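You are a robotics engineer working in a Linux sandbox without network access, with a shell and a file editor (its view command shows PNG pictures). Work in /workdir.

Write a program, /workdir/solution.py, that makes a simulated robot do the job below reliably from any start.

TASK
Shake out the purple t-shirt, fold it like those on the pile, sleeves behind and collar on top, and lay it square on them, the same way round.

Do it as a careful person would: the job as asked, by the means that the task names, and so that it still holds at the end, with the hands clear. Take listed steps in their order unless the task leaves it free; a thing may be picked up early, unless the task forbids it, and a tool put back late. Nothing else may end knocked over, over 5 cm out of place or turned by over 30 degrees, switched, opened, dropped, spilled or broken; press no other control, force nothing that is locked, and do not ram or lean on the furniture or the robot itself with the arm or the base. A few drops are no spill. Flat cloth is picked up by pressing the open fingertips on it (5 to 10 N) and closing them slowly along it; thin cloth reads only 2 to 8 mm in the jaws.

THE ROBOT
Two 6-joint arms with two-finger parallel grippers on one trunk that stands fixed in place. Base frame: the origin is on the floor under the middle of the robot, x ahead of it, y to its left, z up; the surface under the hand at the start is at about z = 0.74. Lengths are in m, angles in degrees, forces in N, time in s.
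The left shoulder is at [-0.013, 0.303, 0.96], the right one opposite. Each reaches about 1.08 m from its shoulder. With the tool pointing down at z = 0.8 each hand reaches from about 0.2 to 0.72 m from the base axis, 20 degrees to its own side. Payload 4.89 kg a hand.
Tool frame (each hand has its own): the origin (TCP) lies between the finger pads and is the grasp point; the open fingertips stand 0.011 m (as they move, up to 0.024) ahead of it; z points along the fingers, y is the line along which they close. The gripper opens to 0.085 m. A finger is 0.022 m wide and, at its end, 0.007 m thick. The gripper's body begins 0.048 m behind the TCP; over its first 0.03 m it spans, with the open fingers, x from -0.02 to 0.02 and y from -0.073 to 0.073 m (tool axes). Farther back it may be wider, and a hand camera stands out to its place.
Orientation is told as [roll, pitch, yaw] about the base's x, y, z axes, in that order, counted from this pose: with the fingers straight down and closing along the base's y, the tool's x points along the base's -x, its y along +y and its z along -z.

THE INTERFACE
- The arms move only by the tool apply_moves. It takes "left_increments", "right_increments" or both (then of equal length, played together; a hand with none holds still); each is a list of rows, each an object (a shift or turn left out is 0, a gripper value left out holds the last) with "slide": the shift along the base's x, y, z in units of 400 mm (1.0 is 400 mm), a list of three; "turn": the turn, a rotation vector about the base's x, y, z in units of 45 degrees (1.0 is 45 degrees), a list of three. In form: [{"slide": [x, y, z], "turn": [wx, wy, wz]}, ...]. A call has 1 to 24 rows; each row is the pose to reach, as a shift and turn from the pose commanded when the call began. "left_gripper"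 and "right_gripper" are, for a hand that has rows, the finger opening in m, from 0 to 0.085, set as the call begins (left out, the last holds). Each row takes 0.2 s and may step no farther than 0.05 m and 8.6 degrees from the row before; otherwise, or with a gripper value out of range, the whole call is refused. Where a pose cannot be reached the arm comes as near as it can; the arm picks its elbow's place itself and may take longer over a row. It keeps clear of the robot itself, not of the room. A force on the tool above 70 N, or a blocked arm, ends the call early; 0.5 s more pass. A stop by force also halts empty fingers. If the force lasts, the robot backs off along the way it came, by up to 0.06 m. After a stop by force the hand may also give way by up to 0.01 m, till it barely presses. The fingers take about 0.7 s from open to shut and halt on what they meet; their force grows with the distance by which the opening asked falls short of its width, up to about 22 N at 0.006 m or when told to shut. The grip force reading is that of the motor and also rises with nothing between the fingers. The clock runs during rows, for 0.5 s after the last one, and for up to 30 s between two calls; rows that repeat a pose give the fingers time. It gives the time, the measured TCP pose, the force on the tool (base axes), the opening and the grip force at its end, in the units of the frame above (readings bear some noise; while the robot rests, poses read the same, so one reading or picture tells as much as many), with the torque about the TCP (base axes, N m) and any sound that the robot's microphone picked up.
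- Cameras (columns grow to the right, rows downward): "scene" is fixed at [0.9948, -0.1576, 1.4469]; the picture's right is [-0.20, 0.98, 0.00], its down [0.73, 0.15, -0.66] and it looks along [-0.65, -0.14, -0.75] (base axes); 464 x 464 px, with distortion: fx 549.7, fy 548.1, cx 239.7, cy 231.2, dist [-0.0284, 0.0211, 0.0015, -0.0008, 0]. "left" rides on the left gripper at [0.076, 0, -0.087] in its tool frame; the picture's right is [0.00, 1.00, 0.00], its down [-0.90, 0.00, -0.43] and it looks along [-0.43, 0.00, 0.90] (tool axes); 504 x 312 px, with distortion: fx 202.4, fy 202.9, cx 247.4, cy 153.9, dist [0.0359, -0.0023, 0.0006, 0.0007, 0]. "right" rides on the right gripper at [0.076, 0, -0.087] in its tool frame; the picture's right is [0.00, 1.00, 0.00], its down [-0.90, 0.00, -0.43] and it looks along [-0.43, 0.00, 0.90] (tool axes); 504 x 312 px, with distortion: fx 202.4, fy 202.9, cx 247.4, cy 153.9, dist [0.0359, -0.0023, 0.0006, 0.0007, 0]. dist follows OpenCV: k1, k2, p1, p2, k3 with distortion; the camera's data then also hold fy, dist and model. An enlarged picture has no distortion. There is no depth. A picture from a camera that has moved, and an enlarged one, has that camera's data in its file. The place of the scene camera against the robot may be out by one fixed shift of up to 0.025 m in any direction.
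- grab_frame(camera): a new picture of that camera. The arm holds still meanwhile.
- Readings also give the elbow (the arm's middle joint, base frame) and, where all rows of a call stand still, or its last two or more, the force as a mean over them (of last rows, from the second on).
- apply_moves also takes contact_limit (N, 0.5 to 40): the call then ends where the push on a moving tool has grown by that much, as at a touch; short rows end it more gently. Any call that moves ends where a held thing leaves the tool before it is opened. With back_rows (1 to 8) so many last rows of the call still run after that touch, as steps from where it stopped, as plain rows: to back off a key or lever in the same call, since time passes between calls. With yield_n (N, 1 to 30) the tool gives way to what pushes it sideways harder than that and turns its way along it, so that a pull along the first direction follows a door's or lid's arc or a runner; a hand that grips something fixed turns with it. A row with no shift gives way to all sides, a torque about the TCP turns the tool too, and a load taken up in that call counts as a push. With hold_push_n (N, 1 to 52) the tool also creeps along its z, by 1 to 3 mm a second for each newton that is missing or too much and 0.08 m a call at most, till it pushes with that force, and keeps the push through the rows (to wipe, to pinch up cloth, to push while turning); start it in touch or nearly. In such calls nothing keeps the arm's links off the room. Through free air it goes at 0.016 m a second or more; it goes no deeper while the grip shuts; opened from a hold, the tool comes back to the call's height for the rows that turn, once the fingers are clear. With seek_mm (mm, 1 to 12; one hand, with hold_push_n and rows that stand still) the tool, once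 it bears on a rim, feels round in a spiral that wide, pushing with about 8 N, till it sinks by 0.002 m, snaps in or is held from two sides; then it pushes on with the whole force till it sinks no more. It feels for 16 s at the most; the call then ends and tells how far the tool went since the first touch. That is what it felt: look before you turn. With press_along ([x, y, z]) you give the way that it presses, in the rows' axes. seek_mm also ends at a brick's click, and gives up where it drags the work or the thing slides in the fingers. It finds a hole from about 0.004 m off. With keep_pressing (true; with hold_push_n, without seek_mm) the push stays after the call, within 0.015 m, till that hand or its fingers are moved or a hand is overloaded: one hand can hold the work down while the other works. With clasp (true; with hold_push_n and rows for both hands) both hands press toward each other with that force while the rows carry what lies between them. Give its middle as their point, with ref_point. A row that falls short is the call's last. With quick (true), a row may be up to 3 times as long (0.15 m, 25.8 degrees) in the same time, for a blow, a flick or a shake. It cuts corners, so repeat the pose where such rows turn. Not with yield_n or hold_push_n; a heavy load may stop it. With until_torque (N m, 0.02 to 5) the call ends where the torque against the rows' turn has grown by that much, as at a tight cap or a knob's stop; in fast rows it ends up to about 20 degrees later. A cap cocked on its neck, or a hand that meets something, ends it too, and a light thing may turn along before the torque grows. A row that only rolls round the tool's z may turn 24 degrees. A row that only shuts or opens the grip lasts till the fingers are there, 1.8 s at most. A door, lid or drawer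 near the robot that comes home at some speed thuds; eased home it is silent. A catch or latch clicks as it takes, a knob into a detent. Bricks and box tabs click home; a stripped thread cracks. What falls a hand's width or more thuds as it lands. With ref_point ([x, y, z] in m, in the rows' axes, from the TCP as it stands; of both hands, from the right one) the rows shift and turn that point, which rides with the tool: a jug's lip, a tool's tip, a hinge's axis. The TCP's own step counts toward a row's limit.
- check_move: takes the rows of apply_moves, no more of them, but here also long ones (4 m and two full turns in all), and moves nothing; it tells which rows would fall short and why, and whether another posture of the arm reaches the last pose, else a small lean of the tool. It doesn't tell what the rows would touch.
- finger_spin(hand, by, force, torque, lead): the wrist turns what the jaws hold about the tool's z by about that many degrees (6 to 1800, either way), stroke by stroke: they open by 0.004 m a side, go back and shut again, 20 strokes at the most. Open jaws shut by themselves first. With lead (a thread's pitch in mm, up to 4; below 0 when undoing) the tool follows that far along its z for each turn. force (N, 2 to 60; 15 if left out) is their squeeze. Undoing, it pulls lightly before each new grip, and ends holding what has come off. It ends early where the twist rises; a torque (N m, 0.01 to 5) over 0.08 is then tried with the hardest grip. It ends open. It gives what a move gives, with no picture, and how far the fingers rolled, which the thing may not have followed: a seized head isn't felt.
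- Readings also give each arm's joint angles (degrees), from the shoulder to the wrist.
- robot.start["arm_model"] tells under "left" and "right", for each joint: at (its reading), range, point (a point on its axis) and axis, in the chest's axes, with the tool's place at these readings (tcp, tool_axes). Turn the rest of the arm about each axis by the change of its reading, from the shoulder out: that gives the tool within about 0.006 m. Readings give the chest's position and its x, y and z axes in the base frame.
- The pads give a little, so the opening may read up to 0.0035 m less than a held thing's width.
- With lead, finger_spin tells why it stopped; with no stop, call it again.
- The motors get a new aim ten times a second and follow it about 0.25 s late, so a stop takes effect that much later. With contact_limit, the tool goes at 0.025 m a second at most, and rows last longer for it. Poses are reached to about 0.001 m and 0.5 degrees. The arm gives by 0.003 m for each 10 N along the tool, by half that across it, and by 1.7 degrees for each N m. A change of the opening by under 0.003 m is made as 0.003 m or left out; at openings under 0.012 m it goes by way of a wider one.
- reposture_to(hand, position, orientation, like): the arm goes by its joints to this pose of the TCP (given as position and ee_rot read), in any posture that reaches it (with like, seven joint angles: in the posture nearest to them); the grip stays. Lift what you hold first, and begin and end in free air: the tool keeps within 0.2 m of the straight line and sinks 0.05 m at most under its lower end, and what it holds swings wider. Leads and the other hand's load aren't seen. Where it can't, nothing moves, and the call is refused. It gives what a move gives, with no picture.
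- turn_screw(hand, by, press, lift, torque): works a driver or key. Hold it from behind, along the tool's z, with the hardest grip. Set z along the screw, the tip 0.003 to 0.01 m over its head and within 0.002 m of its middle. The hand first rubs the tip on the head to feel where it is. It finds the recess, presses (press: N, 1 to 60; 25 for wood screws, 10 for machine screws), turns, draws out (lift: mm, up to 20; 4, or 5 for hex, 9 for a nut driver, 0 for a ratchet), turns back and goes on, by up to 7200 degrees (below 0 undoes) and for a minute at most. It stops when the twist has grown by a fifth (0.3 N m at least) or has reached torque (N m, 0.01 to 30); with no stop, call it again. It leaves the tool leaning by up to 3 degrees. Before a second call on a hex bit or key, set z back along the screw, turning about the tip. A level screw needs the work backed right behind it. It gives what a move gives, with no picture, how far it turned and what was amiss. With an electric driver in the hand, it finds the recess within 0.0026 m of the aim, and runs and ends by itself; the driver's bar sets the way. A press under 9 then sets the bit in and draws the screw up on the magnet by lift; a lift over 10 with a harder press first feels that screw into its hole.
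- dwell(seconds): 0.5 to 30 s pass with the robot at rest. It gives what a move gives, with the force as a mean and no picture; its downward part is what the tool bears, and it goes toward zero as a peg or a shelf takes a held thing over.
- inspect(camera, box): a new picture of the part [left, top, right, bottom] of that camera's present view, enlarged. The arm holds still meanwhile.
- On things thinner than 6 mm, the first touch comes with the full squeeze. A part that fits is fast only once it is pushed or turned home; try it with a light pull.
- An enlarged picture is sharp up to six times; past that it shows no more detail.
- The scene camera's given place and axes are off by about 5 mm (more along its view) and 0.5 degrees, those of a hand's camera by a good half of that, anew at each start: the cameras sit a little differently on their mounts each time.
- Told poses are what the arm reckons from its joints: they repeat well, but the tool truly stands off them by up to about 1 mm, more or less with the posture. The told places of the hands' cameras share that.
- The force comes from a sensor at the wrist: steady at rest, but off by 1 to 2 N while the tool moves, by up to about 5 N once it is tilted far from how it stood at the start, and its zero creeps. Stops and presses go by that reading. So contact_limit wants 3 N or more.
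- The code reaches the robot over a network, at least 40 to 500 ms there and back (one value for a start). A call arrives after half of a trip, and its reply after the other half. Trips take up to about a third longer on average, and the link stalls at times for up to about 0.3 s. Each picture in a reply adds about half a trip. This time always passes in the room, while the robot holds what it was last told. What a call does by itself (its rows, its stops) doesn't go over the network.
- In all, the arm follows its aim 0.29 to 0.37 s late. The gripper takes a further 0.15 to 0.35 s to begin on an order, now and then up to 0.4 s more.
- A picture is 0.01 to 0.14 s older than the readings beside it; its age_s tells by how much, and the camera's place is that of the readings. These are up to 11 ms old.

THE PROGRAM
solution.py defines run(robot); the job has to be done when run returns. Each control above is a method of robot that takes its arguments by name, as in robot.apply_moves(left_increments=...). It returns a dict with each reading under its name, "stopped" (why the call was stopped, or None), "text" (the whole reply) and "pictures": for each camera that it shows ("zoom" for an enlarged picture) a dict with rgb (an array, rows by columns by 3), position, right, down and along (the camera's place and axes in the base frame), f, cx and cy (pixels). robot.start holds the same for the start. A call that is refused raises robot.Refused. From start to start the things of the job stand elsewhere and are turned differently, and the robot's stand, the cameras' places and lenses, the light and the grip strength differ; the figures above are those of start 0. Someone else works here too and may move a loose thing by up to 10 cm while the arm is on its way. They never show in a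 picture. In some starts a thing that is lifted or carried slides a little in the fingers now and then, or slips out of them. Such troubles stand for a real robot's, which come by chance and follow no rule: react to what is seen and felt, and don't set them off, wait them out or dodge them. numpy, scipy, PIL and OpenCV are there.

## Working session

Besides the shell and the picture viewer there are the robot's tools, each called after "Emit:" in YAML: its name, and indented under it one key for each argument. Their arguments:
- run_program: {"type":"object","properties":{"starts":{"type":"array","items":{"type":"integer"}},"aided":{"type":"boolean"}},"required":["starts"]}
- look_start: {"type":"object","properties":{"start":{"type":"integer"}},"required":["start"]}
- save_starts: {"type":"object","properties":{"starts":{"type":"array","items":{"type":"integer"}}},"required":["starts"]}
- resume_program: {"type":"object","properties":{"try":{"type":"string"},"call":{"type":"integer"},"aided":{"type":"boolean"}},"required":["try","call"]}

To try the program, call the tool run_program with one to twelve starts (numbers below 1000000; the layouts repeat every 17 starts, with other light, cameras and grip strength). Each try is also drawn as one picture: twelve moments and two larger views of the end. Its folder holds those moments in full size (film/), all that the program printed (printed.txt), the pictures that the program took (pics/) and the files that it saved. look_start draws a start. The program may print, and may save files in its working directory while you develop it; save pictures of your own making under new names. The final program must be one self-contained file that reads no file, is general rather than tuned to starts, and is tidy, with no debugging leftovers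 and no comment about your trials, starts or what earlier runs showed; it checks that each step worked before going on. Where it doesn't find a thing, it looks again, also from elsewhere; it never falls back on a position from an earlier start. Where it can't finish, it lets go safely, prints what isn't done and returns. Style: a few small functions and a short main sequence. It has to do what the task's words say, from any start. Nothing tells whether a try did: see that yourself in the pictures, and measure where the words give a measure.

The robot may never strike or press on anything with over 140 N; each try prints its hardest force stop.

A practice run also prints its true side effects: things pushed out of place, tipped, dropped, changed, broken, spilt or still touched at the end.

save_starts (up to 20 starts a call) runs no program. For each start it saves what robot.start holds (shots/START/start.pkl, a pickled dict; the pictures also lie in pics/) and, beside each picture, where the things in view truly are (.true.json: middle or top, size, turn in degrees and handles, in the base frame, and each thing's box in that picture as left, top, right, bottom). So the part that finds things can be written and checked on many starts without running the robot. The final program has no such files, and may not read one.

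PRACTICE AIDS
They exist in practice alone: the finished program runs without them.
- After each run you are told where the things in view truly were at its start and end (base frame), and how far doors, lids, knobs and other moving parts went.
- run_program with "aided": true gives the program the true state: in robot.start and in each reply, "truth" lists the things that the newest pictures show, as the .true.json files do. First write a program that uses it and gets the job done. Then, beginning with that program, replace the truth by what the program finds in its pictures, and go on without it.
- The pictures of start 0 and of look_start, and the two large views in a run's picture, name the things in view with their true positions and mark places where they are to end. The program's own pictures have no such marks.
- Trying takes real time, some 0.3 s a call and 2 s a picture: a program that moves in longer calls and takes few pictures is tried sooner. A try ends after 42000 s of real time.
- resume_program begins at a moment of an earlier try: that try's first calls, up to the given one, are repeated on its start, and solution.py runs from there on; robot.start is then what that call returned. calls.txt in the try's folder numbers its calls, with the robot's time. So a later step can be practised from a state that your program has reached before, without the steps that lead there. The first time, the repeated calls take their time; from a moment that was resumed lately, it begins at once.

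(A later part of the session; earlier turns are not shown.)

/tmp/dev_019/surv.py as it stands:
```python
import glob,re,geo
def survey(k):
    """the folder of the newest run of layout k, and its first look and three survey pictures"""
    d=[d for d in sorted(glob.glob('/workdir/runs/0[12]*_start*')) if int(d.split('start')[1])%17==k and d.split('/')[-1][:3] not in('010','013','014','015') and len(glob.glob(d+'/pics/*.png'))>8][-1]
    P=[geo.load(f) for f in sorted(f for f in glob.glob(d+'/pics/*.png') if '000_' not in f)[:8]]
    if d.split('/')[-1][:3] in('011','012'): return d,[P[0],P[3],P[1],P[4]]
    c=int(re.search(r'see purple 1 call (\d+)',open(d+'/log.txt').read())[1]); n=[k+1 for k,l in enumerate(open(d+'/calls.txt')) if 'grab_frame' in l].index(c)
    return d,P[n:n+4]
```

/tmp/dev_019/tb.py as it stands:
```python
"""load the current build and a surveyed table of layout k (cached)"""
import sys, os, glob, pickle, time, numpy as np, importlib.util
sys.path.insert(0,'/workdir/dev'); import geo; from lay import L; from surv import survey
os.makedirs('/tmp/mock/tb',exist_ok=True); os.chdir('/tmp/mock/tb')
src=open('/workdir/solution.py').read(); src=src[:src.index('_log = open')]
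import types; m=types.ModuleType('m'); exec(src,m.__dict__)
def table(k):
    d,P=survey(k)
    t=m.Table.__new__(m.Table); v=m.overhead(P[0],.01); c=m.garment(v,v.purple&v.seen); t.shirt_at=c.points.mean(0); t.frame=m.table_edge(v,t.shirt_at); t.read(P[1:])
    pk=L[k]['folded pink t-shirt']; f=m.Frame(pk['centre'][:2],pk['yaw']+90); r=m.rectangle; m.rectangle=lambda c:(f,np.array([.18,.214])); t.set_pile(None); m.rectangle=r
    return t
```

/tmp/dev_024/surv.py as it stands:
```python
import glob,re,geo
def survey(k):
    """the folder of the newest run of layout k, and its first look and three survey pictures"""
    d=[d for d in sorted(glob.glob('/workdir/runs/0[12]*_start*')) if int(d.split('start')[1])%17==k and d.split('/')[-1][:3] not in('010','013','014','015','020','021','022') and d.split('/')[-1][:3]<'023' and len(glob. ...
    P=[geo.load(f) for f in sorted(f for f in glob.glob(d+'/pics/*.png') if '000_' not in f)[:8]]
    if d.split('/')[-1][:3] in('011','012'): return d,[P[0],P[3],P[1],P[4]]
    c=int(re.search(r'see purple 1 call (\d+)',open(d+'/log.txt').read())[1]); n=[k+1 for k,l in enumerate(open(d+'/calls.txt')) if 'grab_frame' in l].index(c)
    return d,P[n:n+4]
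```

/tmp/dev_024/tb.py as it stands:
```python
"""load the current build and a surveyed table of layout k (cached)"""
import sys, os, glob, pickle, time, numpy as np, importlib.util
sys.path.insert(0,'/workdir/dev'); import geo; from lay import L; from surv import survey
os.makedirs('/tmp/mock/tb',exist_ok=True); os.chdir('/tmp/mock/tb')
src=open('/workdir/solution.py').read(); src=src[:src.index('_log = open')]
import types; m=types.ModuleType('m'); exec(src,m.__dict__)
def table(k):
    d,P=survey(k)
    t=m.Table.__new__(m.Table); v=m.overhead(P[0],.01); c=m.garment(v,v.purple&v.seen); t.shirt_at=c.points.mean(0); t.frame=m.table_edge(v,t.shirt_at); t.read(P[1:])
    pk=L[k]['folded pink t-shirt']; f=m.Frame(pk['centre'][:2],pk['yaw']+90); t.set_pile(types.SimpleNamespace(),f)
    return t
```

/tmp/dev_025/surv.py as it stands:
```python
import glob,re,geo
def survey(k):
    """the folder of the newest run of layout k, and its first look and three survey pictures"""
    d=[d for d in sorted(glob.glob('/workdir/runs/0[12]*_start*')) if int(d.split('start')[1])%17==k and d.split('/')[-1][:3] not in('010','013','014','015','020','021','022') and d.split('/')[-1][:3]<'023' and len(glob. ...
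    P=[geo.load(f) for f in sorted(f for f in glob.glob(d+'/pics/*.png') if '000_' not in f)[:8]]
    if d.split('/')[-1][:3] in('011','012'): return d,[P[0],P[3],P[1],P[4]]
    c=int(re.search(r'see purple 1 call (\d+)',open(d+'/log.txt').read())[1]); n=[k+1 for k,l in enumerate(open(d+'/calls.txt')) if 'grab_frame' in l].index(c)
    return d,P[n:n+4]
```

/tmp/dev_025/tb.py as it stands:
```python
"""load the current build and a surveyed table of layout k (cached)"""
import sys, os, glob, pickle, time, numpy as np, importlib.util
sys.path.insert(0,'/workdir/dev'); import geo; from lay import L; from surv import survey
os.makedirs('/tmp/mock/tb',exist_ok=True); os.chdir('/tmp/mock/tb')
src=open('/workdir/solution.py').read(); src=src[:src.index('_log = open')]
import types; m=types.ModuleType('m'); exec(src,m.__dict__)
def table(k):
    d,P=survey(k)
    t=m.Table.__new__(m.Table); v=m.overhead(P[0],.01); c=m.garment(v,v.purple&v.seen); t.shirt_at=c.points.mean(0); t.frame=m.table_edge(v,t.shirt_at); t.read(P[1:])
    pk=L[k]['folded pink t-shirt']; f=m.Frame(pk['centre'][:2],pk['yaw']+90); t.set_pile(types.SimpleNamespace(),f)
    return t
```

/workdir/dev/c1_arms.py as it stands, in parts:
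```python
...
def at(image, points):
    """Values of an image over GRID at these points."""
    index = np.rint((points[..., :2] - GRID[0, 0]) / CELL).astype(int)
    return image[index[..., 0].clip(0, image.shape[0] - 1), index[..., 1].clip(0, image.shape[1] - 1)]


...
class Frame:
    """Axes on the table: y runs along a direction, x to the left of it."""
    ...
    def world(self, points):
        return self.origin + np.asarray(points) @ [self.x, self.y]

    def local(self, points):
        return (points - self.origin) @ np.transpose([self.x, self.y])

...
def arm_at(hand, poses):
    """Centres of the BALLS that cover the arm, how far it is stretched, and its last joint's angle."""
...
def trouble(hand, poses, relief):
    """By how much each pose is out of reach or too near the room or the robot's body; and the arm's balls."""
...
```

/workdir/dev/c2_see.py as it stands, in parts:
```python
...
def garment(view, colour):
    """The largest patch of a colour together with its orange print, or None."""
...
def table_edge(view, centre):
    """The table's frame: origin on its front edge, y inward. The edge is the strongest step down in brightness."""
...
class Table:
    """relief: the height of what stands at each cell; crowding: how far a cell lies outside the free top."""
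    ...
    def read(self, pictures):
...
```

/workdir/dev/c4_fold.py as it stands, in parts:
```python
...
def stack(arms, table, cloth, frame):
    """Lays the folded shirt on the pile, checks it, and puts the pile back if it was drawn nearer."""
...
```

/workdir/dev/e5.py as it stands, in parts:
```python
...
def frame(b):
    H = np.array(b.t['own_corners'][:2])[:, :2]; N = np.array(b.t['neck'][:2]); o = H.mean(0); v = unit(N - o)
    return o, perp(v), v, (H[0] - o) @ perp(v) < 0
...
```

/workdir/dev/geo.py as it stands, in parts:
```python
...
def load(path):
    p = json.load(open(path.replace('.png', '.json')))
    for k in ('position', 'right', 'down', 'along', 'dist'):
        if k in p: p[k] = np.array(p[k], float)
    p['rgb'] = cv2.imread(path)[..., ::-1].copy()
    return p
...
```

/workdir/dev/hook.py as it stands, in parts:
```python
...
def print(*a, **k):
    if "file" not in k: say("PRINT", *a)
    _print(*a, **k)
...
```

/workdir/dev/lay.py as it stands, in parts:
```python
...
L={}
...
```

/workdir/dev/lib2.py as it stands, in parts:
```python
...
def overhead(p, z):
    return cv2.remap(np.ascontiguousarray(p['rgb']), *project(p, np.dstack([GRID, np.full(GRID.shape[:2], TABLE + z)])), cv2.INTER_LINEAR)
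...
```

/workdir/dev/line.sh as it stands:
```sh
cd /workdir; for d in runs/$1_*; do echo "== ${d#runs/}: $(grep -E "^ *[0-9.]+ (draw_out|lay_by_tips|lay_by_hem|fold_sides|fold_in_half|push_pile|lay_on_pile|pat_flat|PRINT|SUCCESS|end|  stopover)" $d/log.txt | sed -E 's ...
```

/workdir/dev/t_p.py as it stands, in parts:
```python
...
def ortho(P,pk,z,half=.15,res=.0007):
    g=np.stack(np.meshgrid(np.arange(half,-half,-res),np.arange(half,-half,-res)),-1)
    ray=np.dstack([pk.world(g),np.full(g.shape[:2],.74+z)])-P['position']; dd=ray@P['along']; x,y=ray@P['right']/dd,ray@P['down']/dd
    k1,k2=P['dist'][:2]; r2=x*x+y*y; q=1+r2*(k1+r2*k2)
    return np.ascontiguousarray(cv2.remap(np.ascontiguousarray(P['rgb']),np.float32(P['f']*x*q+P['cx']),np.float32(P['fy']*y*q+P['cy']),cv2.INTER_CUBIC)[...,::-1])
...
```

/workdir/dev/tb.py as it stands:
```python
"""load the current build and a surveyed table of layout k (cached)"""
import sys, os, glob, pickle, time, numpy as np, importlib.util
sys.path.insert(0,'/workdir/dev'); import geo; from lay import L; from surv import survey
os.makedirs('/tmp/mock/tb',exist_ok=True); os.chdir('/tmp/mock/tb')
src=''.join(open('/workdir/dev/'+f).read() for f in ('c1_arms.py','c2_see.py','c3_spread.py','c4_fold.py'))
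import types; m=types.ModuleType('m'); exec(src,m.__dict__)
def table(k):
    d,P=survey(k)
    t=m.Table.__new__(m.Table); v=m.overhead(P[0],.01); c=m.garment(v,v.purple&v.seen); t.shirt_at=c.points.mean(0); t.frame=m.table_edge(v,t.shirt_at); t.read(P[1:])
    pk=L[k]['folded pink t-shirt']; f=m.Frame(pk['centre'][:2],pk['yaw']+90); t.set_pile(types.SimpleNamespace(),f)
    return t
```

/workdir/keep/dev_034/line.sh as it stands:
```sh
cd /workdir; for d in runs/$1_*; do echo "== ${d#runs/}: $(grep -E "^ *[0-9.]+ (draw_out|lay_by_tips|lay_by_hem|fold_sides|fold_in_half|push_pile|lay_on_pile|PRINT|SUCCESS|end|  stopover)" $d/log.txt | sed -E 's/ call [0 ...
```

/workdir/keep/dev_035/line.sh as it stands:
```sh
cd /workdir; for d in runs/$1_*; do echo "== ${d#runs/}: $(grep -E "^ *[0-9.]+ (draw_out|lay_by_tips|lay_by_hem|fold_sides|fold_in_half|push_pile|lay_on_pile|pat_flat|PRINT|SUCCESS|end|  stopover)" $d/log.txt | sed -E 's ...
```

```bash
cd /workdir; grep -E "pile |push|PRINT|faults|lowest|delivery|stopover" runs/035_start306/log.txt | cut -c1-260; bash dev/line.sh 035
```

```text
  14.4   pile [0.454, -0.653] -63.1
 330.3   pile [0.454, -0.654] -62.7
 330.3 lay_on_pile call 118
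 330.3   delivery
 330.3   stopover
 395.3   delivery
 395.3 push_pile call 130
 395.3   push ('right', 4, [0.344, -0.719, 0.007, -22.5, -15.0, -43.1], [0.474, -0.652, 0.007, -22.5, -15.0, -43.1])
 412.2   pile [0.56, -0.599] -62.7
 414.0   push ('right', 4, [0.632, -0.737, 0.007, 15.0, -22.5, -27.706], [0.537, -0.554, 0.007, 15.0, -22.5, -27.706])
 422.4   pile [0.478, -0.439] -62.7
 426.1   pile [0.469, -0.446] -46.3
 462.2   faults {'of anothe': 1.38, 'off the p': 0.87, 'askew': 0.5, 'ragged': 0.65, 'not showi': 0.69} edges [[-0.112, -0.115], [0.107, 0.111]] pile [0.179, 0.215]
 462.2 push_pile call 152
 462.2   push ('right', 5, [0.372, -0.345, 0.007, -15.0, 22.5, 9.719], [0.487, -0.465, 0.007, -15.0, 22.5, 9.719])
 471.4   pile [0.566, -0.547] -46.3
 473.2   push ('right', 4, [0.663, -0.465, 0.006, 15.0, 15.0, -6.122], [0.533, -0.59, 0.006, 15.0, 15.0, -6.122])
 481.0   pile [0.454, -0.654] -46.3
 482.9 PRINT Starting over: the shirt on the pile is of another size
 751.9   pile [0.454, -0.669] -51.5
 751.9 lay_on_pile call 265
 751.9   delivery
 751.9   stopover
 815.5   delivery
 815.5 push_pile call 277
 815.5   push ('right', 3, [0.359, -0.755, 0.007, -22.5, -15.0, -44.926], [0.473, -0.664, 0.007, -22.5, -15.0, -44.926])
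 832.9   pile [0.548, -0.595] -51.5
 834.6   push ('right', 3, [0.645, -0.716, 0.007, 15.0, -22.5, -25.896], [0.535, -0.579, 0.007, 15.0, -22.5, -25.896])
 842.4   pile [0.455, -0.477] -51.5
 846.2   pile [0.452, -0.486] -43.8
 890.3   faults {'of anothe': 1.21, 'off the p': 0.66, 'askew': 0.12, 'ragged': 0.69, 'not showi': 0.78} edges [[-0.108, -0.118], [0.108, 0.111]] pile [0.181, 0.213]
 911.2   faults {'of anothe': 1.14, 'off the p': 0.66, 'askew': 0.12, 'ragged': 0.68, 'not showi': 0.78} edges [[-0.107, -0.124], [0.107, 0.11]] pile [0.181, 0.213]
 911.2 push_pile call 313
 911.2   push ('right', 12, [0.351, -0.389, 0.007, -7.5, 22.5, 2.398], [0.455, -0.488, 0.007, -7.5, 22.5, 2.398])
 919.8   pile [0.537, -0.567] -43.8
 921.6   push ('right', 4, [0.631, -0.48, 0.006, 15.0, 15.0, -8.13], [0.53, -0.586, 0.006, 15.0, 15.0, -8.13])
 928.8   pile [0.454, -0.654] -43.8
 930.6 PRINT Starting over: the shirt on the pile is of another size
1210.8 PRINT Starting over: the shirt could not be folded in half
1560.6   pile [0.466, -0.678] -39.1
1560.6 lay_on_pile call 581
1560.6   delivery
1560.6 push_pile call 581
1560.6   push ('right', 3, [0.392, -0.782, 0.007, -15.0, -22.5, -44.49], [0.446, -0.715, 0.007, -15.0, -22.5, -44.49])
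1572.5   pile [0.504, -0.632] -39.1
1574.3   push ('right', 3, [0.624, -0.73, 0.007, 22.5, -15.0, -28.326], [0.488, -0.619, 0.007, 22.5, -15.0, -28.326])
1582.1   pile [0.387, -0.537] -39.1
1585.9   pile [0.386, -0.549] -32.8
1628.3   faults {'of anothe': 0.62, 'off the p': 0.51, 'askew': 0.0, 'ragged': 0.51, 'not showi': 0.76} edges [[-0.094, -0.121], [0.095, 0.112]] pile [0.179, 0.213]
1652.1   faults {'of anothe': 0.65, 'off the p': 0.57, 'askew': 0.0, 'ragged': 0.57, 'not showi': 0.75} edges [[-0.095, -0.122], [0.094, 0.111]] pile [0.179, 0.213]
1654.6   lowest 1 0.045 call 620 cam [0.361, -0.036]
1657.7   lowest -1 0.066 call 622 cam [-0.36, -0.037]
1657.7 push_pile call 622
1657.7   push None
1657.7   push ('right', 2, [0.462, -0.446, 0.007, 15.0, 22.5, -7.015], [0.42, -0.511, 0.007, 15.0, 22.5, -7.015])
1665.5   pile [0.358, -0.592] -32.8
1669.3   pile [0.356, -0.59] -36.8
1669.3   faults {'of anothe': 0.66, 'off the p': 0.55, 'askew': 0.0, 'ragged': 0.6, 'not showi': 0.73} edges [[-0.096, -0.122], [0.096, 0.111]] pile [0.179, 0.213]
1669.3 push_pile call 628
1669.3   push None
1671.3   pile [0.356, -0.59] -34.8
1671.3   faults {'of anothe': 0.67, 'off the p': 0.59, 'askew': 0.0, 'ragged': 0.46, 'not showi': 0.75} edges [[-0.095, -0.123], [0.095, 0.111]] pile [0.179, 0.213]
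1671.3 push_pile call 630
1671.3   push None
1673.3   pile [0.356, -0.589] -34.8
1673.3   faults {'of anothe': 0.7, 'off the p': 0.56, 'askew': 0.0, 'ragged': 0.52, 'not showi': 0.75} edges [[-0.096, -0.122], [0.094, 0.112]] pile [0.179, 0.213]
1673.3 PRINT Not done: the pile could not be pushed back to its place
== 035_start300: 50:draw 90:tips 126:hem 169:hem 207:hem 246:hem 288:sides 362:half 392:lay_on_pile 392:push_pile 444:pat_flat 477:push_pile 489:Starting over: a corner of the shirt hangs down the pile's side 491:draw 529:tips 565:draw 601:tips 635:draw 673:tips 713:tips 751:hem 754:hem 757:tips 790:hem 829:hem 871:tips 915:tips 952:draw 990:tips 1031:tips 1069:draw 1110:tips 1145:tips 1186:hem 1229:hem 1270:tips 1308:hem 1350:sides 1419:half 1458:lay_on_pile 1458:push_pile 1520:pat_flat 1558:push_pile 1570:Starting over: a corner of the shirt hangs down the pile's side 1572:draw 1592:draw 1636:tips 1669:draw 1707:tips 1745:tips 1783:hem 1823:hem 1863:sides 1932:half 1962:lay_on_pile 1962:stopover 2034:push_pile 2101:pat_flat 2142:push_pile 2166:SUCCESS 2169:end 
== 035_start301: 47:draw 81:tips 111:tips 146:hem 185:hem 219:sides 275:half 300:lay_on_pile 300:stopover 349:push_pile 408:pat_flat 441:push_pile 453:SUCCESS 455:end 
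== 035_start302: 47:draw 78:tips 114:tips 157:hem 199:hem 237:hem 276:sides 335:half 364:lay_on_pile 364:stopover 419:push_pile 476:pat_flat 513:push_pile 526:SUCCESS 528:end 
== 035_start303: 51:draw 90:tips 132:tips 181:hem 226:hem 272:sides 338:half 376:lay_on_pile 376:push_pile 430:pat_flat 464:push_pile 475:Starting over: a corner of the shirt hangs down the pile's side 478:draw 513:tips 552:tips 555:draw 590:tips 624:tips 662:hem 708:hem 748:hem 788:sides 858:half 936:lay_on_pile 936:push_pile 986:pat_flat 1021:push_pile 1038:SUCCESS 1041:end 
== 035_start304: 49:draw 84:tips 116:tips 151:draw 182:tips 213:tips 244:draw 277:tips 311:tips 344:hem 378:sides 422:half 448:lay_on_pile 448:stopover 556:pat_flat 590:SUCCESS 593:end 
== 035_start305: 46:draw 75:tips 106:hem 140:sides 201:half 231:lay_on_pile 231:stopover 324:pat_flat 356:SUCCESS 358:end 
== 035_start306: 46:draw 79:tips 116:tips 157:hem 192:hem 235:sides 299:half 330:lay_on_pile 330:stopover 395:push_pile 462:push_pile 482:** shirt on the pile is of another size 485:draw 520:tips 555:tips 587:hem 629:hem 666:sides 724:half 751:lay_on_pile 751:stopover 815:push_pile 890:pat_flat 911:push_pile 930:** shirt on the pile is of another size 935:draw 967:tips 1000:draw 1030:hem 1067:hem 1069:hem 1071:tips 1100:hem 1138:sides 1202:half 1210:** shirt could not be folded in half 1212:draw 1243:tips 1275:draw 1309:tips 1341:hem 1379:hem 1418:hem 1456:sides 1522:half 1560:lay_on_pile 1560:push_pile 1628:pat_flat 1657:push_pile 1669:push_pile 1671:push_pile 1673:Not done: the pile could not be pushed back to its place 1675:end 
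== 035_start307: 48:draw 81:tips 110:tips 140:draw 174:tips 209:hem 252:hem 293:hem 329:hem 376:sides 419:half 455:lay_on_pile 499:pat_flat 528:push_pile 528:Starting over: a corner of the shirt hangs down the pile's side 531:draw 565:tips 567:draw 600:tips 630:tips 660:draw 698:tips 729:tips 765:hem 800:tips 834:hem 881:hem 925:hem 968:sides 1011:half 1042:lay_on_pile 1083:pat_flat 1118:SUCCESS 1121:end 
== 035_start308: 46:draw 75:tips 110:tips 141:draw 171:tips 206:tips 240:hem 242:hem 244:tips 246:draw 278:tips 308:tips 343:draw 377:tips 408:hem 446:hem 480:tips 509:hem 549:sides 607:half 638:lay_on_pile 638:stopover 703:push_pile 768:pat_flat 796:push_pile 817:SUCCESS 820:end 
== 035_start309: 47:draw 76:tips 105:tips 139:hem 177:sides 238:half 263:lay_on_pile 263:stopover 360:pat_flat 386:SUCCESS 388:end 
== 035_start310: 48:draw 81:tips 112:tips 151:hem 186:hem 224:sides 285:half 318:lay_on_pile 318:stopover 372:push_pile 372:** folded shirt is not of the pile's shape 375:draw 407:tips 441:tips 480:draw 513:tips 545:hem 583:sides 666:half 699:lay_on_pile 699:stopover 751:push_pile 821:push_pile 842:** shirt on the pile is of another size 845:draw 882:tips 916:tips 951:hem 1001:hem 1042:hem 1088:sides 1155:half 1202:lay_on_pile 1202:stopover 1268:push_pile 1344:pat_flat 1376:push_pile 1400:Starting over: a corner of the shirt hangs down the pile's side 1406:draw 1444:tips 1479:tips 1518:draw 1554:tips 1586:tips 1617:hem 1656:hem 1658:hem 1661:tips 1693:hem 1729:hem 1769:tips 1807:tips 1840:hem 1877:tips 1909:draw 1941:tips 1975:tips 2008:draw 2041:tips 2072:tips 2110:hem 2150:hem 2193:hem 2232:tips 2234:hem 2276:sides 2317:Not done: a side would not stay folded in 2320:end 
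== 035_start311: 51:draw 84:tips 116:tips 155:hem 195:sides 243:half 271:lay_on_pile 271:stopover 372:pat_flat 410:SUCCESS 414:end 
```

```bash
cd /workdir; cat dev/lay.py | head -20; python3 - <<'E'
import sys; sys.path.insert(0,'dev')
from lay import L
for k in (303%17,308%17,0,4): print(k,{n:(v.get('centre'),v.get('yaw'),v.get('size')) for n,v in L[k].items()})
E
sed -n '289,293p' runs/035_start303/poses.txt | cut -c1-400; grep -E "^(37|38|39|40) " runs/035_start308/poses.txt | cut -c1-400; ls runs/035_start308/film runs/035_start308/pics | head -50
```

```text
import json,glob,numpy as np
L={}
for k in range(17):
    T={}
    for f in glob.glob(f'/workdir/shots/{k}/pics/*.true.json'):
        for t in json.load(open(f))['things']: T[t['name']]=t
    L[k]=T
if __name__=='__main__':
  for k,T in L.items():
    p=T.get('folded pink t-shirt'); h=T.get('purple t-shirt'); tub=[v for n,v in T.items() if 'tub' in n]
    if not p: print(k,'no pile',list(T)); continue
    c=np.array(p['centre'][:2]); a=np.radians(p['yaw']+90); v=np.array([np.cos(a),np.sin(a)]); e=np.array([-v[1],v[0]])
    out=[]
    for B in (np.array([.06,.42]),np.array([.06,-.42])):
        out.append([round(float(np.linalg.norm(c+x*.085*e+y*.10*v-B)),2) for x,y in ((1,-1),(1,0),(1,1),(-1,-1),(-1,1))])
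    print(k,c,round(np.degrees(a)),'L NL,ML,FL,NR,FR',out[0],'R',out[1],'heap',h and h['centre'][:2],'tub',tub and tub[0]['centre'][:2])
14 {'purple t-shirt': ([0.696, -0.321, 0.772], None, None), 'folded pink t-shirt': ([0.405, -0.557, 0.771], -134.0, [0.189, 0.229, 0.021]), 'folded yellow t-shirt': ([0.405, -0.562, 0.75], -135.0, [0.189, 0.229, 0.021])}
2 {'purple t-shirt': ([0.678, -0.335, 0.775], None, None), 'folded pink t-shirt': ([0.417, -0.608, 0.771], -134.0, [0.189, 0.229, 0.021]), 'folded yellow t-shirt': ([0.417, -0.613, 0.75], -135.0, [0.189, 0.229, 0.021])}
0 {'purple t-shirt': ([0.731, -0.352, 0.775], None, None), 'folded pink t-shirt': ([0.453, -0.656, 0.771], -153.0, [0.189, 0.229, 0.021]), 'folded yellow t-shirt': ([0.45, -0.659, 0.75], -154.0, [0.189, 0.229, 0.021])}
4 {'purple t-shirt': ([0.696, -0.387, 0.775], None, None), 'folded pink t-shirt': ([0.442, -0.67, 0.771], -123.0, [0.189, 0.229, 0.021]), 'folded yellow t-shirt': ([0.447, -0.672, 0.75], -124.0, [0.189, 0.229, 0.021])}
327 980.3 1 ('l', [0.366, -0.423, 0.827], [18.6, -19.7, -136.2], 0.0504, [57.5, 55.9, 0.0, 63.7, 142.5, 75.4, -72.4]) ('r', [0.264, -0.536, 0.83], [7.3, 1.1, 47.4], 0.0497, [-60.5, -20.4, 0.0, 155.3, 128.3, 93.3, -107.6])
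328 982.2 4 ('l', [0.381, -0.436, 0.922], [18.6, -19.7, -136.2], 0.0504, [57.1, 52.5, 0.0, 55.2, 130.4, 75.3, -72.8]) ('r', [0.278, -0.549, 0.926], [7.1, 1.1, 47.4], 0.0497, [-59.0, -29.7, 0.0, 142.4, 106.2, 93.1, -106.2])
329 986.2 12 quick ('l', [0.44, 0.439, 1.063], [0.2, -0.3, 0.4], 0.0852, [-23.5, -18.2, 0.0, 116.9, 99.0, 90.1, -23.1]) ('r', [0.32, -0.511, 1.122], [0.0, 5.0, -19.3], 0.0852, [-46.2, -31.9, 0.0, 114.5, 78.1, 92.2, -26.8])
331 990.8 7 quick ('l', [0.44, 0.441, 1.063], [-0.2, 0.3, -0.1], 0.0295, [-23.8, -17.8, 0.0, 116.4, 98.3, 89.9, -23.9]) ('r', [0.366, -0.44, 0.92], [0.2, -0.3, 48.2], 0.0295, [-29.9, -23.4, 0.0, 142.0, 118.5, 89.7, -78.2])
332 992.5 3 ('l', [0.44, 0.441, 1.063], [-0.2, 0.2, -0.1], 0.0295, [-23.8, -17.9, 0.0, 116.5, 98.3, 89.9, -23.9]) ('r', [0.366, -0.44, 0.835], [-0.1, 0.1, 48.2], 0.0295, [-29.5, -10.3, 0.0, 150.5, 140.4, 90.1, -77.7])
37 120.3 24 ('l', [0.549, -0.227, 0.931], [-7.2, -28.4, -71.5], 0.0403, [36.9, 38.3, 0.0, 79.9, 138.2, 68.1, -32.6]) ('r', [0.763, -0.505, 0.963], [21.2, 7.3, -95.5], 0.0395, [-22.2, 23.9, 0.0, 95.8, 138.4, 77.5, 76.8])
38 122.7 8 ('l', [0.57, -0.422, 0.884], [0.1, -22.6, -78.7], 0.0403, [48.2, 71.1, 0.0, 22.6, 113.4, 78.8, -28.6]) ('r', [0.937, -0.608, 0.884], [0.3, 30.1, -103.8], 0.0395, [-28.4, 69.9, 0.0, 20.0, 81.9, 60.9, 73.4])
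39 125.0 4 ('l', [0.57, -0.422, 0.849], [0.1, -22.6, -78.8], 0.0403, [48.2, 72.3, 0.0, 25.2, 117.3, 78.8, -28.6]) ('r', [0.934, -0.598, 0.854], [0.7, 30.1, -103.5], 0.0395, [-28.0, 67.8, 0.0, 28.6, 89.0, 60.7, 73.8])
40 126.6 4 hold_push_n ('l', [0.57, -0.421, 0.838], [0.1, -22.6, -78.7], 0.0403, [48.2, 72.5, 0.0, 26.4, 118.6, 78.8, -28.6]) ('r', [0.933, -0.598, 0.839], [0.7, 30.1, -103.5], 0.0395, [-28.0, 68.4, 0.0, 29.7, 90.6, 60.8, 73.8])
runs/035_start308/film:
00_0s.png
01_52s.png
02_81s.png
03_120s.png
04_156s.png
05_200s.png
06_265s.png
07_343s.png
08_427s.png
09_534s.png
10_673s.png
11_820s.png

runs/035_start308/pics:
000_left.json
000_left.png
000_right.json
000_right.png
000_scene.json
000_scene.png
002_right.json
002_right.png
005_right.json
005_right.png
007_right.json
007_right.png
009_right.json
009_right.png
012_right.json
012_right.png
015_right.json
015_right.png
031_right.json
031_right.png
047_right.json
047_right.png
062_right.json
062_right.png
077_right.json
077_right.png
092_right.json
092_right.png
107_right.json
107_right.png
109_right.json
109_right.png
111_right.json
111_right.png
113_right.json
```

View /workdir/runs/035_start308/film.png

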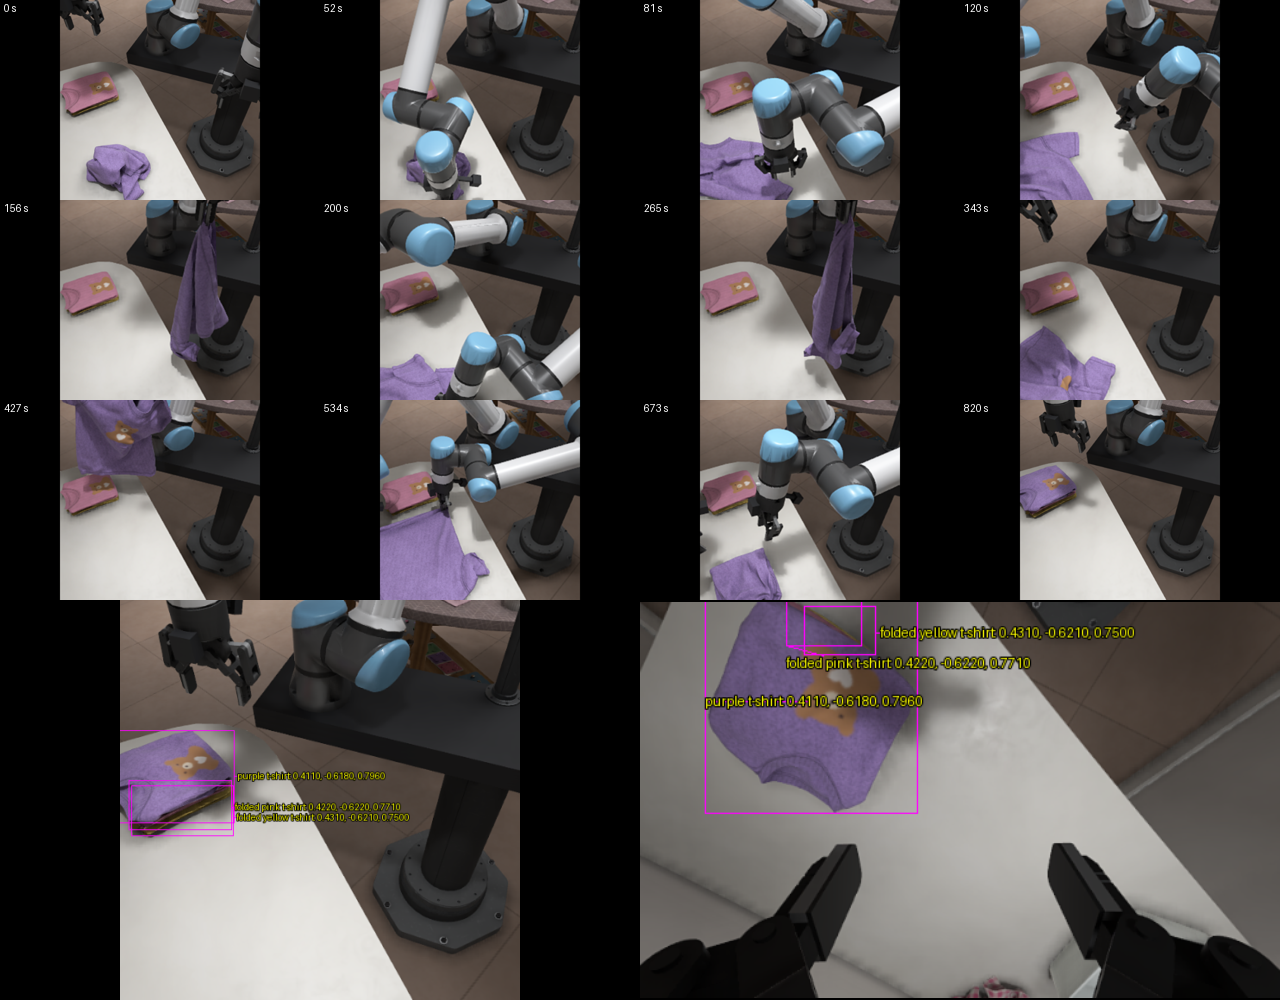

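```bash
cd /workdir; cat dev/t_p.py; cat dev/surv.py; ls keep/surv | head; ls runs/035_start303/pics | tr '\n' ' '; grep -E "^(290|291|292|293|294|295) " runs/035_start303/poses.txt | cut -c1-400
```

```text
"""show pinch spots on the picture taken at a call"""
from tb import *
import cv2,re
def pic(d,call):
    d=f'/workdir/runs/{d}/'; pics=[p for p in sorted(glob.glob(d+'pics/*.png'),key=lambda p:int(os.path.basename(p).split('_')[0])) if not os.path.basename(p).startswith('000')]
    grabs=[int(l.split()[0]) for l in open(d+'calls.txt') if 'grab_frame' in l]; return geo.load(pics[grabs.index(call)])
def ortho(P,pk,z,half=.15,res=.0007):
    g=np.stack(np.meshgrid(np.arange(half,-half,-res),np.arange(half,-half,-res)),-1)
    ray=np.dstack([pk.world(g),np.full(g.shape[:2],.74+z)])-P['position']; dd=ray@P['along']; x,y=ray@P['right']/dd,ray@P['down']/dd
    k1,k2=P['dist'][:2]; r2=x*x+y*y; q=1+r2*(k1+r2*k2)
    return np.ascontiguousarray(cv2.remap(np.ascontiguousarray(P['rgb']),np.float32(P['f']*x*q+P['cx']),np.float32(P['fy']*y*q+P['cy']),cv2.INTER_CUBIC)[...,::-1])
if __name__=='__main__':
  ims=[]
  for d in sorted(glob.glob('/workdir/runs/034_*')):
    Ls=open(d+'/log.txt').read().split('\n'); on=False
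    for l in Ls:
        a=list(map(float,re.findall(r'-?\d+\.?\d*',l.split('{')[0])))
        if re.search(r'\d (\w+) call',l): on='lay_on_pile' in l or 'push_pile' in l
        if 'see purple' in l: call=int(l.split()[5])
        if on and '  rect' in l and abs(a[4]-a[5])>0 and 'see pink' not in prev: pk=m.Frame(a[1:3],a[3])
        if on and re.search(r'(left|right) closing',l): S=(S if 'closing' in prev else [])+[(l.split()[1],a[3:8])]
        if on and '  pinch' in l:
            P=pic(os.path.basename(d),call); im=ortho(P,pk,.014); w=re.findall(r"'(\w+)', ([\d.]+)",l)
            for h,p in S:
                q=(.15-pk.local(np.array(p[:2])))/.0007; e=(.15-pk.local(np.array(p[:2])+np.array(p[3:5])/1000))/.0007
                cv2.circle(im,tuple(map(int,q)),4,(0,255,0),-1); cv2.line(im,tuple(map(int,q)),tuple(map(int,e)),(0,255,255),1); cv2.putText(im,f'{h[0]} {dict(w)[h]}',(int(q[0])-40,int(q[1])+60),0,.6,(0,0,255),2)
            c=(.15-pk.local(P['position'][:2])); cv2.putText(im,f'{d[-2:]} {a[0]} cam{pk.local(P["position"][:2]).round(2)}',(3,16),0,.6,(0,0,255),2); ims.append(cv2.resize(im,(330,330)))
        prev=l
  cv2.imwrite('/workdir/v/a.png',np.vstack([np.hstack((ims+[0*ims[0]]*6)[i:i+6]) for i in range(0,len(ims),6)]))
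import glob,geo
def survey(k):
    """the folder of layout k, and its first look and three survey pictures"""
    d=f'/workdir/keep/surv/start{k}'
    return d,[geo.load(f) for f in sorted(f for f in glob.glob(d+'/pics/*.png') if '000_' not in f)[:4]]
start0
start1
start10
start11
start12
start13
start14
start15
start16
start2
000_left.json 000_left.png 000_right.json 000_right.png 000_scene.json 000_scene.png 002_right.json 002_right.png 005_right.json 005_right.png 007_right.json 007_right.png 010_right.json 010_right.png 013_right.json 013_right.png 016_right.json 016_right.png 034_right.json 034_right.png 051_right.json 051_right.png 069_right.json 069_right.png 072_right.json 072_right.png 089_right.json 089_right.png 106_right.json 106_right.png 116_right.json 116_right.png 126_right.json 126_right.png 136_right.json 136_right.png 150_right.json 150_right.png 152_right.json 152_right.png 159_right.json 159_right.png 172_right.json 172_right.png 188_right.json 188_right.png 190_right.json 190_right.png 196_right.json 196_right.png 211_right.json 211_right.png 224_right.json 224_right.png 226_right.json 226_right.png 240_right.json 240_right.png 253_right.json 253_right.png 266_right.json 266_right.png 281_right.json 281_right.png 294_right.json 294_right.png 307_right.json 307_right.png 316_right.json 316_right.png 326_right.json 326_right.png 335_right.json 335_right.png 348_right.json 348_right.png 360_right.json 360_right.png 362_right.json 362_right.png 368_right.json 368_right.png 380_right.json 380_right.png 393_right.json 393_right.png 395_right.json 395_right.png 397_right.json 397_right.png 404_right.json 404_right.png 290 872.0 10 ('l', [0.801, -0.137, 0.875], [-0.6, 67.4, -161.7], 0.036, [40.6, 73.2, 0.0, 46.2, 170.0, 142.8, -147.0]) ('r', [0.922, -0.244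, 0.878], [0.1, -7.7, 113.6], 0.0355, [0.8, 65.1, 0.0, 27.1, 89.2, 82.9, -113.0])
291 874.7 4 ('l', [0.801, -0.139, 0.804], [0.5, 67.8, -160.6], 0.0365, [40.7, 80.9, 0.0, 41.6, 173.6, 143.0, -147.1]) ('r', [0.922, -0.245, 0.79], [0.3, -7.8, 114.2], 0.0355, [0.8, 68.5, 0.0, 33.4, 98.5, 83.0, -113.6])
292 876.5 3 hold_push_n ('l', [0.801, -0.139, 0.797], [0.5, 67.8, -160.6], 0.036, [40.7, 81.6, 0.0, 41.1, 173.9, 143.0, -147.1]) ('r', [0.922, -0.245, 0.778], [0.3, -7.8, 114.2], 0.0355, [0.8, 69.0, 0.0, 33.9, 99.6, 83.0, -113.6])
293 878.1 3 hold_push_n ('l', [0.802, -0.139, 0.792], [0.5, 67.8, -160.6], 0.036, [40.7, 82.1, 0.0, 40.7, 174.0, 143.0, -147.1]) ('r', [0.923, -0.245, 0.768], [0.3, -7.8, 114.2], 0.0355, [0.8, 69.7, 0.0, 34.2, 100.4, 83.0, -113.6])
294 879.8 3 hold_push_n ('l', [0.802, -0.139, 0.793], [1.5, 68.1, -159.5], 0.036, [40.7, 82.5, 0.0, 40.0, 174.1, 143.0, -147.0]) ('r', [0.922, -0.245, 0.768], [0.3, -7.7, 114.2], 0.036, [0.8, 69.8, 0.0, 34.1, 100.5, 83.1, -113.6])
295 881.7 3 hold_push_n ('l', [0.802, -0.14, 0.794], [2.6, 68.3, -158.6], 0.036, [40.7, 82.8, 0.0, 39.6, 174.3, 143.0, -147.0]) ('r', [0.922, -0.245, 0.768], [0.4, -7.6, 114.2], 0.036, [0.8, 69.9, 0.0, 34.0, 100.4, 83.1, -113.6])
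```

```bash
cd /workdir; cat > dev/t_blk.py <<'E'
from t_p import *
ims=[]
for run,hand,pose,k in (('035_start308','right',[0.945,-0.6,0.115,-7.234,-29.115,-103.953],2),('035_start303','left',[0.82,-0.131,0.046,-63.839,-21.927,-161.044],14)):
    fs=sorted(f for f in glob.glob(f'/workdir/runs/{run}/pics/*.png') if '000_' not in f)[:4]; P=[geo.load(f) for f in fs]
    t=m.Table.__new__(m.Table); v=m.overhead(P[0],.01); c=m.garment(v,v.purple&v.seen); t.shirt_at=c.points.mean(0); t.frame=m.table_edge(v,t.shirt_at); t.read(P[1:])
    balls=m.arm_at(hand,np.array([pose]))[0][0]
    print(run,t.frame.origin,t.frame.angle); print(np.c_[balls,t.frame.local(balls[:,:2]),m.at(t.fixed,balls),m.BALLS].round(3)[:16])
    print('trouble',m.trouble(hand,np.array([pose]),t.fixed)[0])
    pk=m.Frame(t.frame.world([0,.3]),t.frame.angle)
    for p in P[1:3]:
        im=ortho(p,pk,0.0,.7,.0022)
        g=np.stack(np.meshgrid(np.arange(.7,-.7,-.0022),np.arange(.7,-.7,-.0022)),-1); r=m.at(t.fixed,pk.world(g))
        e=cv2.Canny(np.uint8(np.clip(r*1500,0,255)),20,40)>0; im[e]=(0,255,255)
        for b,rad in zip(balls[:16],m.BALLS):
            q=(.7-pk.local(b[:2]))/.0022; cv2.circle(im,tuple(map(int,q)),int(rad/.0022),(0,0,255),1)
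        ims.append(im)
cv2.imwrite('/workdir/v/a.png',np.vstack([np.hstack(ims[:2]),np.hstack(ims[2:])]))
E
cd dev; python3 t_blk.py
```

```text
035_start308 [ 0.53101304 -0.17970582] -44.769059351340935
[[ 0.94  -0.619  0.15  -0.024  0.6    0.     0.035]
 [ 0.934 -0.644  0.193 -0.045  0.613  0.     0.05 ]
 [ 0.928 -0.67   0.241 -0.069  0.627  0.     0.05 ]
 [ 0.92  -0.699  0.293 -0.095  0.642  0.     0.055]
 [ 0.948 -0.59   0.248  0.002  0.584  0.     0.04 ]
 [ 0.913 -0.729  0.344 -0.121  0.658  0.     0.06 ]
 [ 0.826 -0.682  0.359 -0.149  0.563  0.     0.06 ]
 [ 0.909 -0.746  0.375 -0.136  0.667  0.     0.05 ]
 [ 0.795 -0.665  0.364 -0.158  0.53   0.     0.05 ]
 [ 0.794 -0.74   0.359 -0.213  0.582  0.     0.06 ]
 [ 0.762 -0.799  0.359 -0.277  0.601  0.     0.06 ]
 [ 0.676 -0.753  0.355 -0.305  0.507  0.     0.06 ]
 [ 0.59  -0.706  0.351 -0.332  0.413  0.     0.06 ]
 [ 0.504 -0.66   0.348 -0.36   0.319  0.     0.06 ]
 [ 0.418 -0.613  0.344 -0.388  0.225  0.     0.09 ]
 [ 0.483 -0.492  0.344 -0.255  0.186  0.     0.09 ]]
trouble [0.01018528]
035_start303 [ 0.54275842 -0.16966054] -44.962334562569716
[[ 0.785 -0.143  0.061  0.19   0.153  0.     0.035]
 [ 0.741 -0.158  0.08   0.149  0.132  0.     0.05 ]
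 [ 0.693 -0.175  0.101  0.103  0.11   0.     0.05 ]
 [ 0.641 -0.193  0.124  0.053  0.086  0.     0.055]
 [ 0.751 -0.155  0.158  0.158  0.137  0.     0.04 ]
 [ 0.588 -0.211  0.147  0.003  0.061  0.     0.06 ]
 [ 0.54  -0.169  0.07  -0.001 -0.002 -0.3    0.06 ]
 [ 0.558 -0.221  0.161 -0.026  0.047  0.     0.05 ]
 [ 0.524 -0.155  0.043 -0.003 -0.024 -0.3    0.05 ]
 [ 0.584 -0.118  0.07   0.065 -0.007 -0.3    0.06 ]
 [ 0.628 -0.068  0.07   0.132 -0.012 -0.3    0.06 ]
 [ 0.565 -0.014  0.124  0.126 -0.094 -0.3    0.06 ]
 [ 0.503  0.039  0.177  0.12  -0.176 -0.3    0.06 ]
 [ 0.441  0.093  0.231  0.114 -0.258 -0.3    0.06 ]
 [ 0.379  0.146  0.284  0.108 -0.339 -0.3    0.09 ]
 [ 0.289  0.042  0.284 -0.03  -0.329 -0.3    0.09 ]]
trouble [0.03151925]
```

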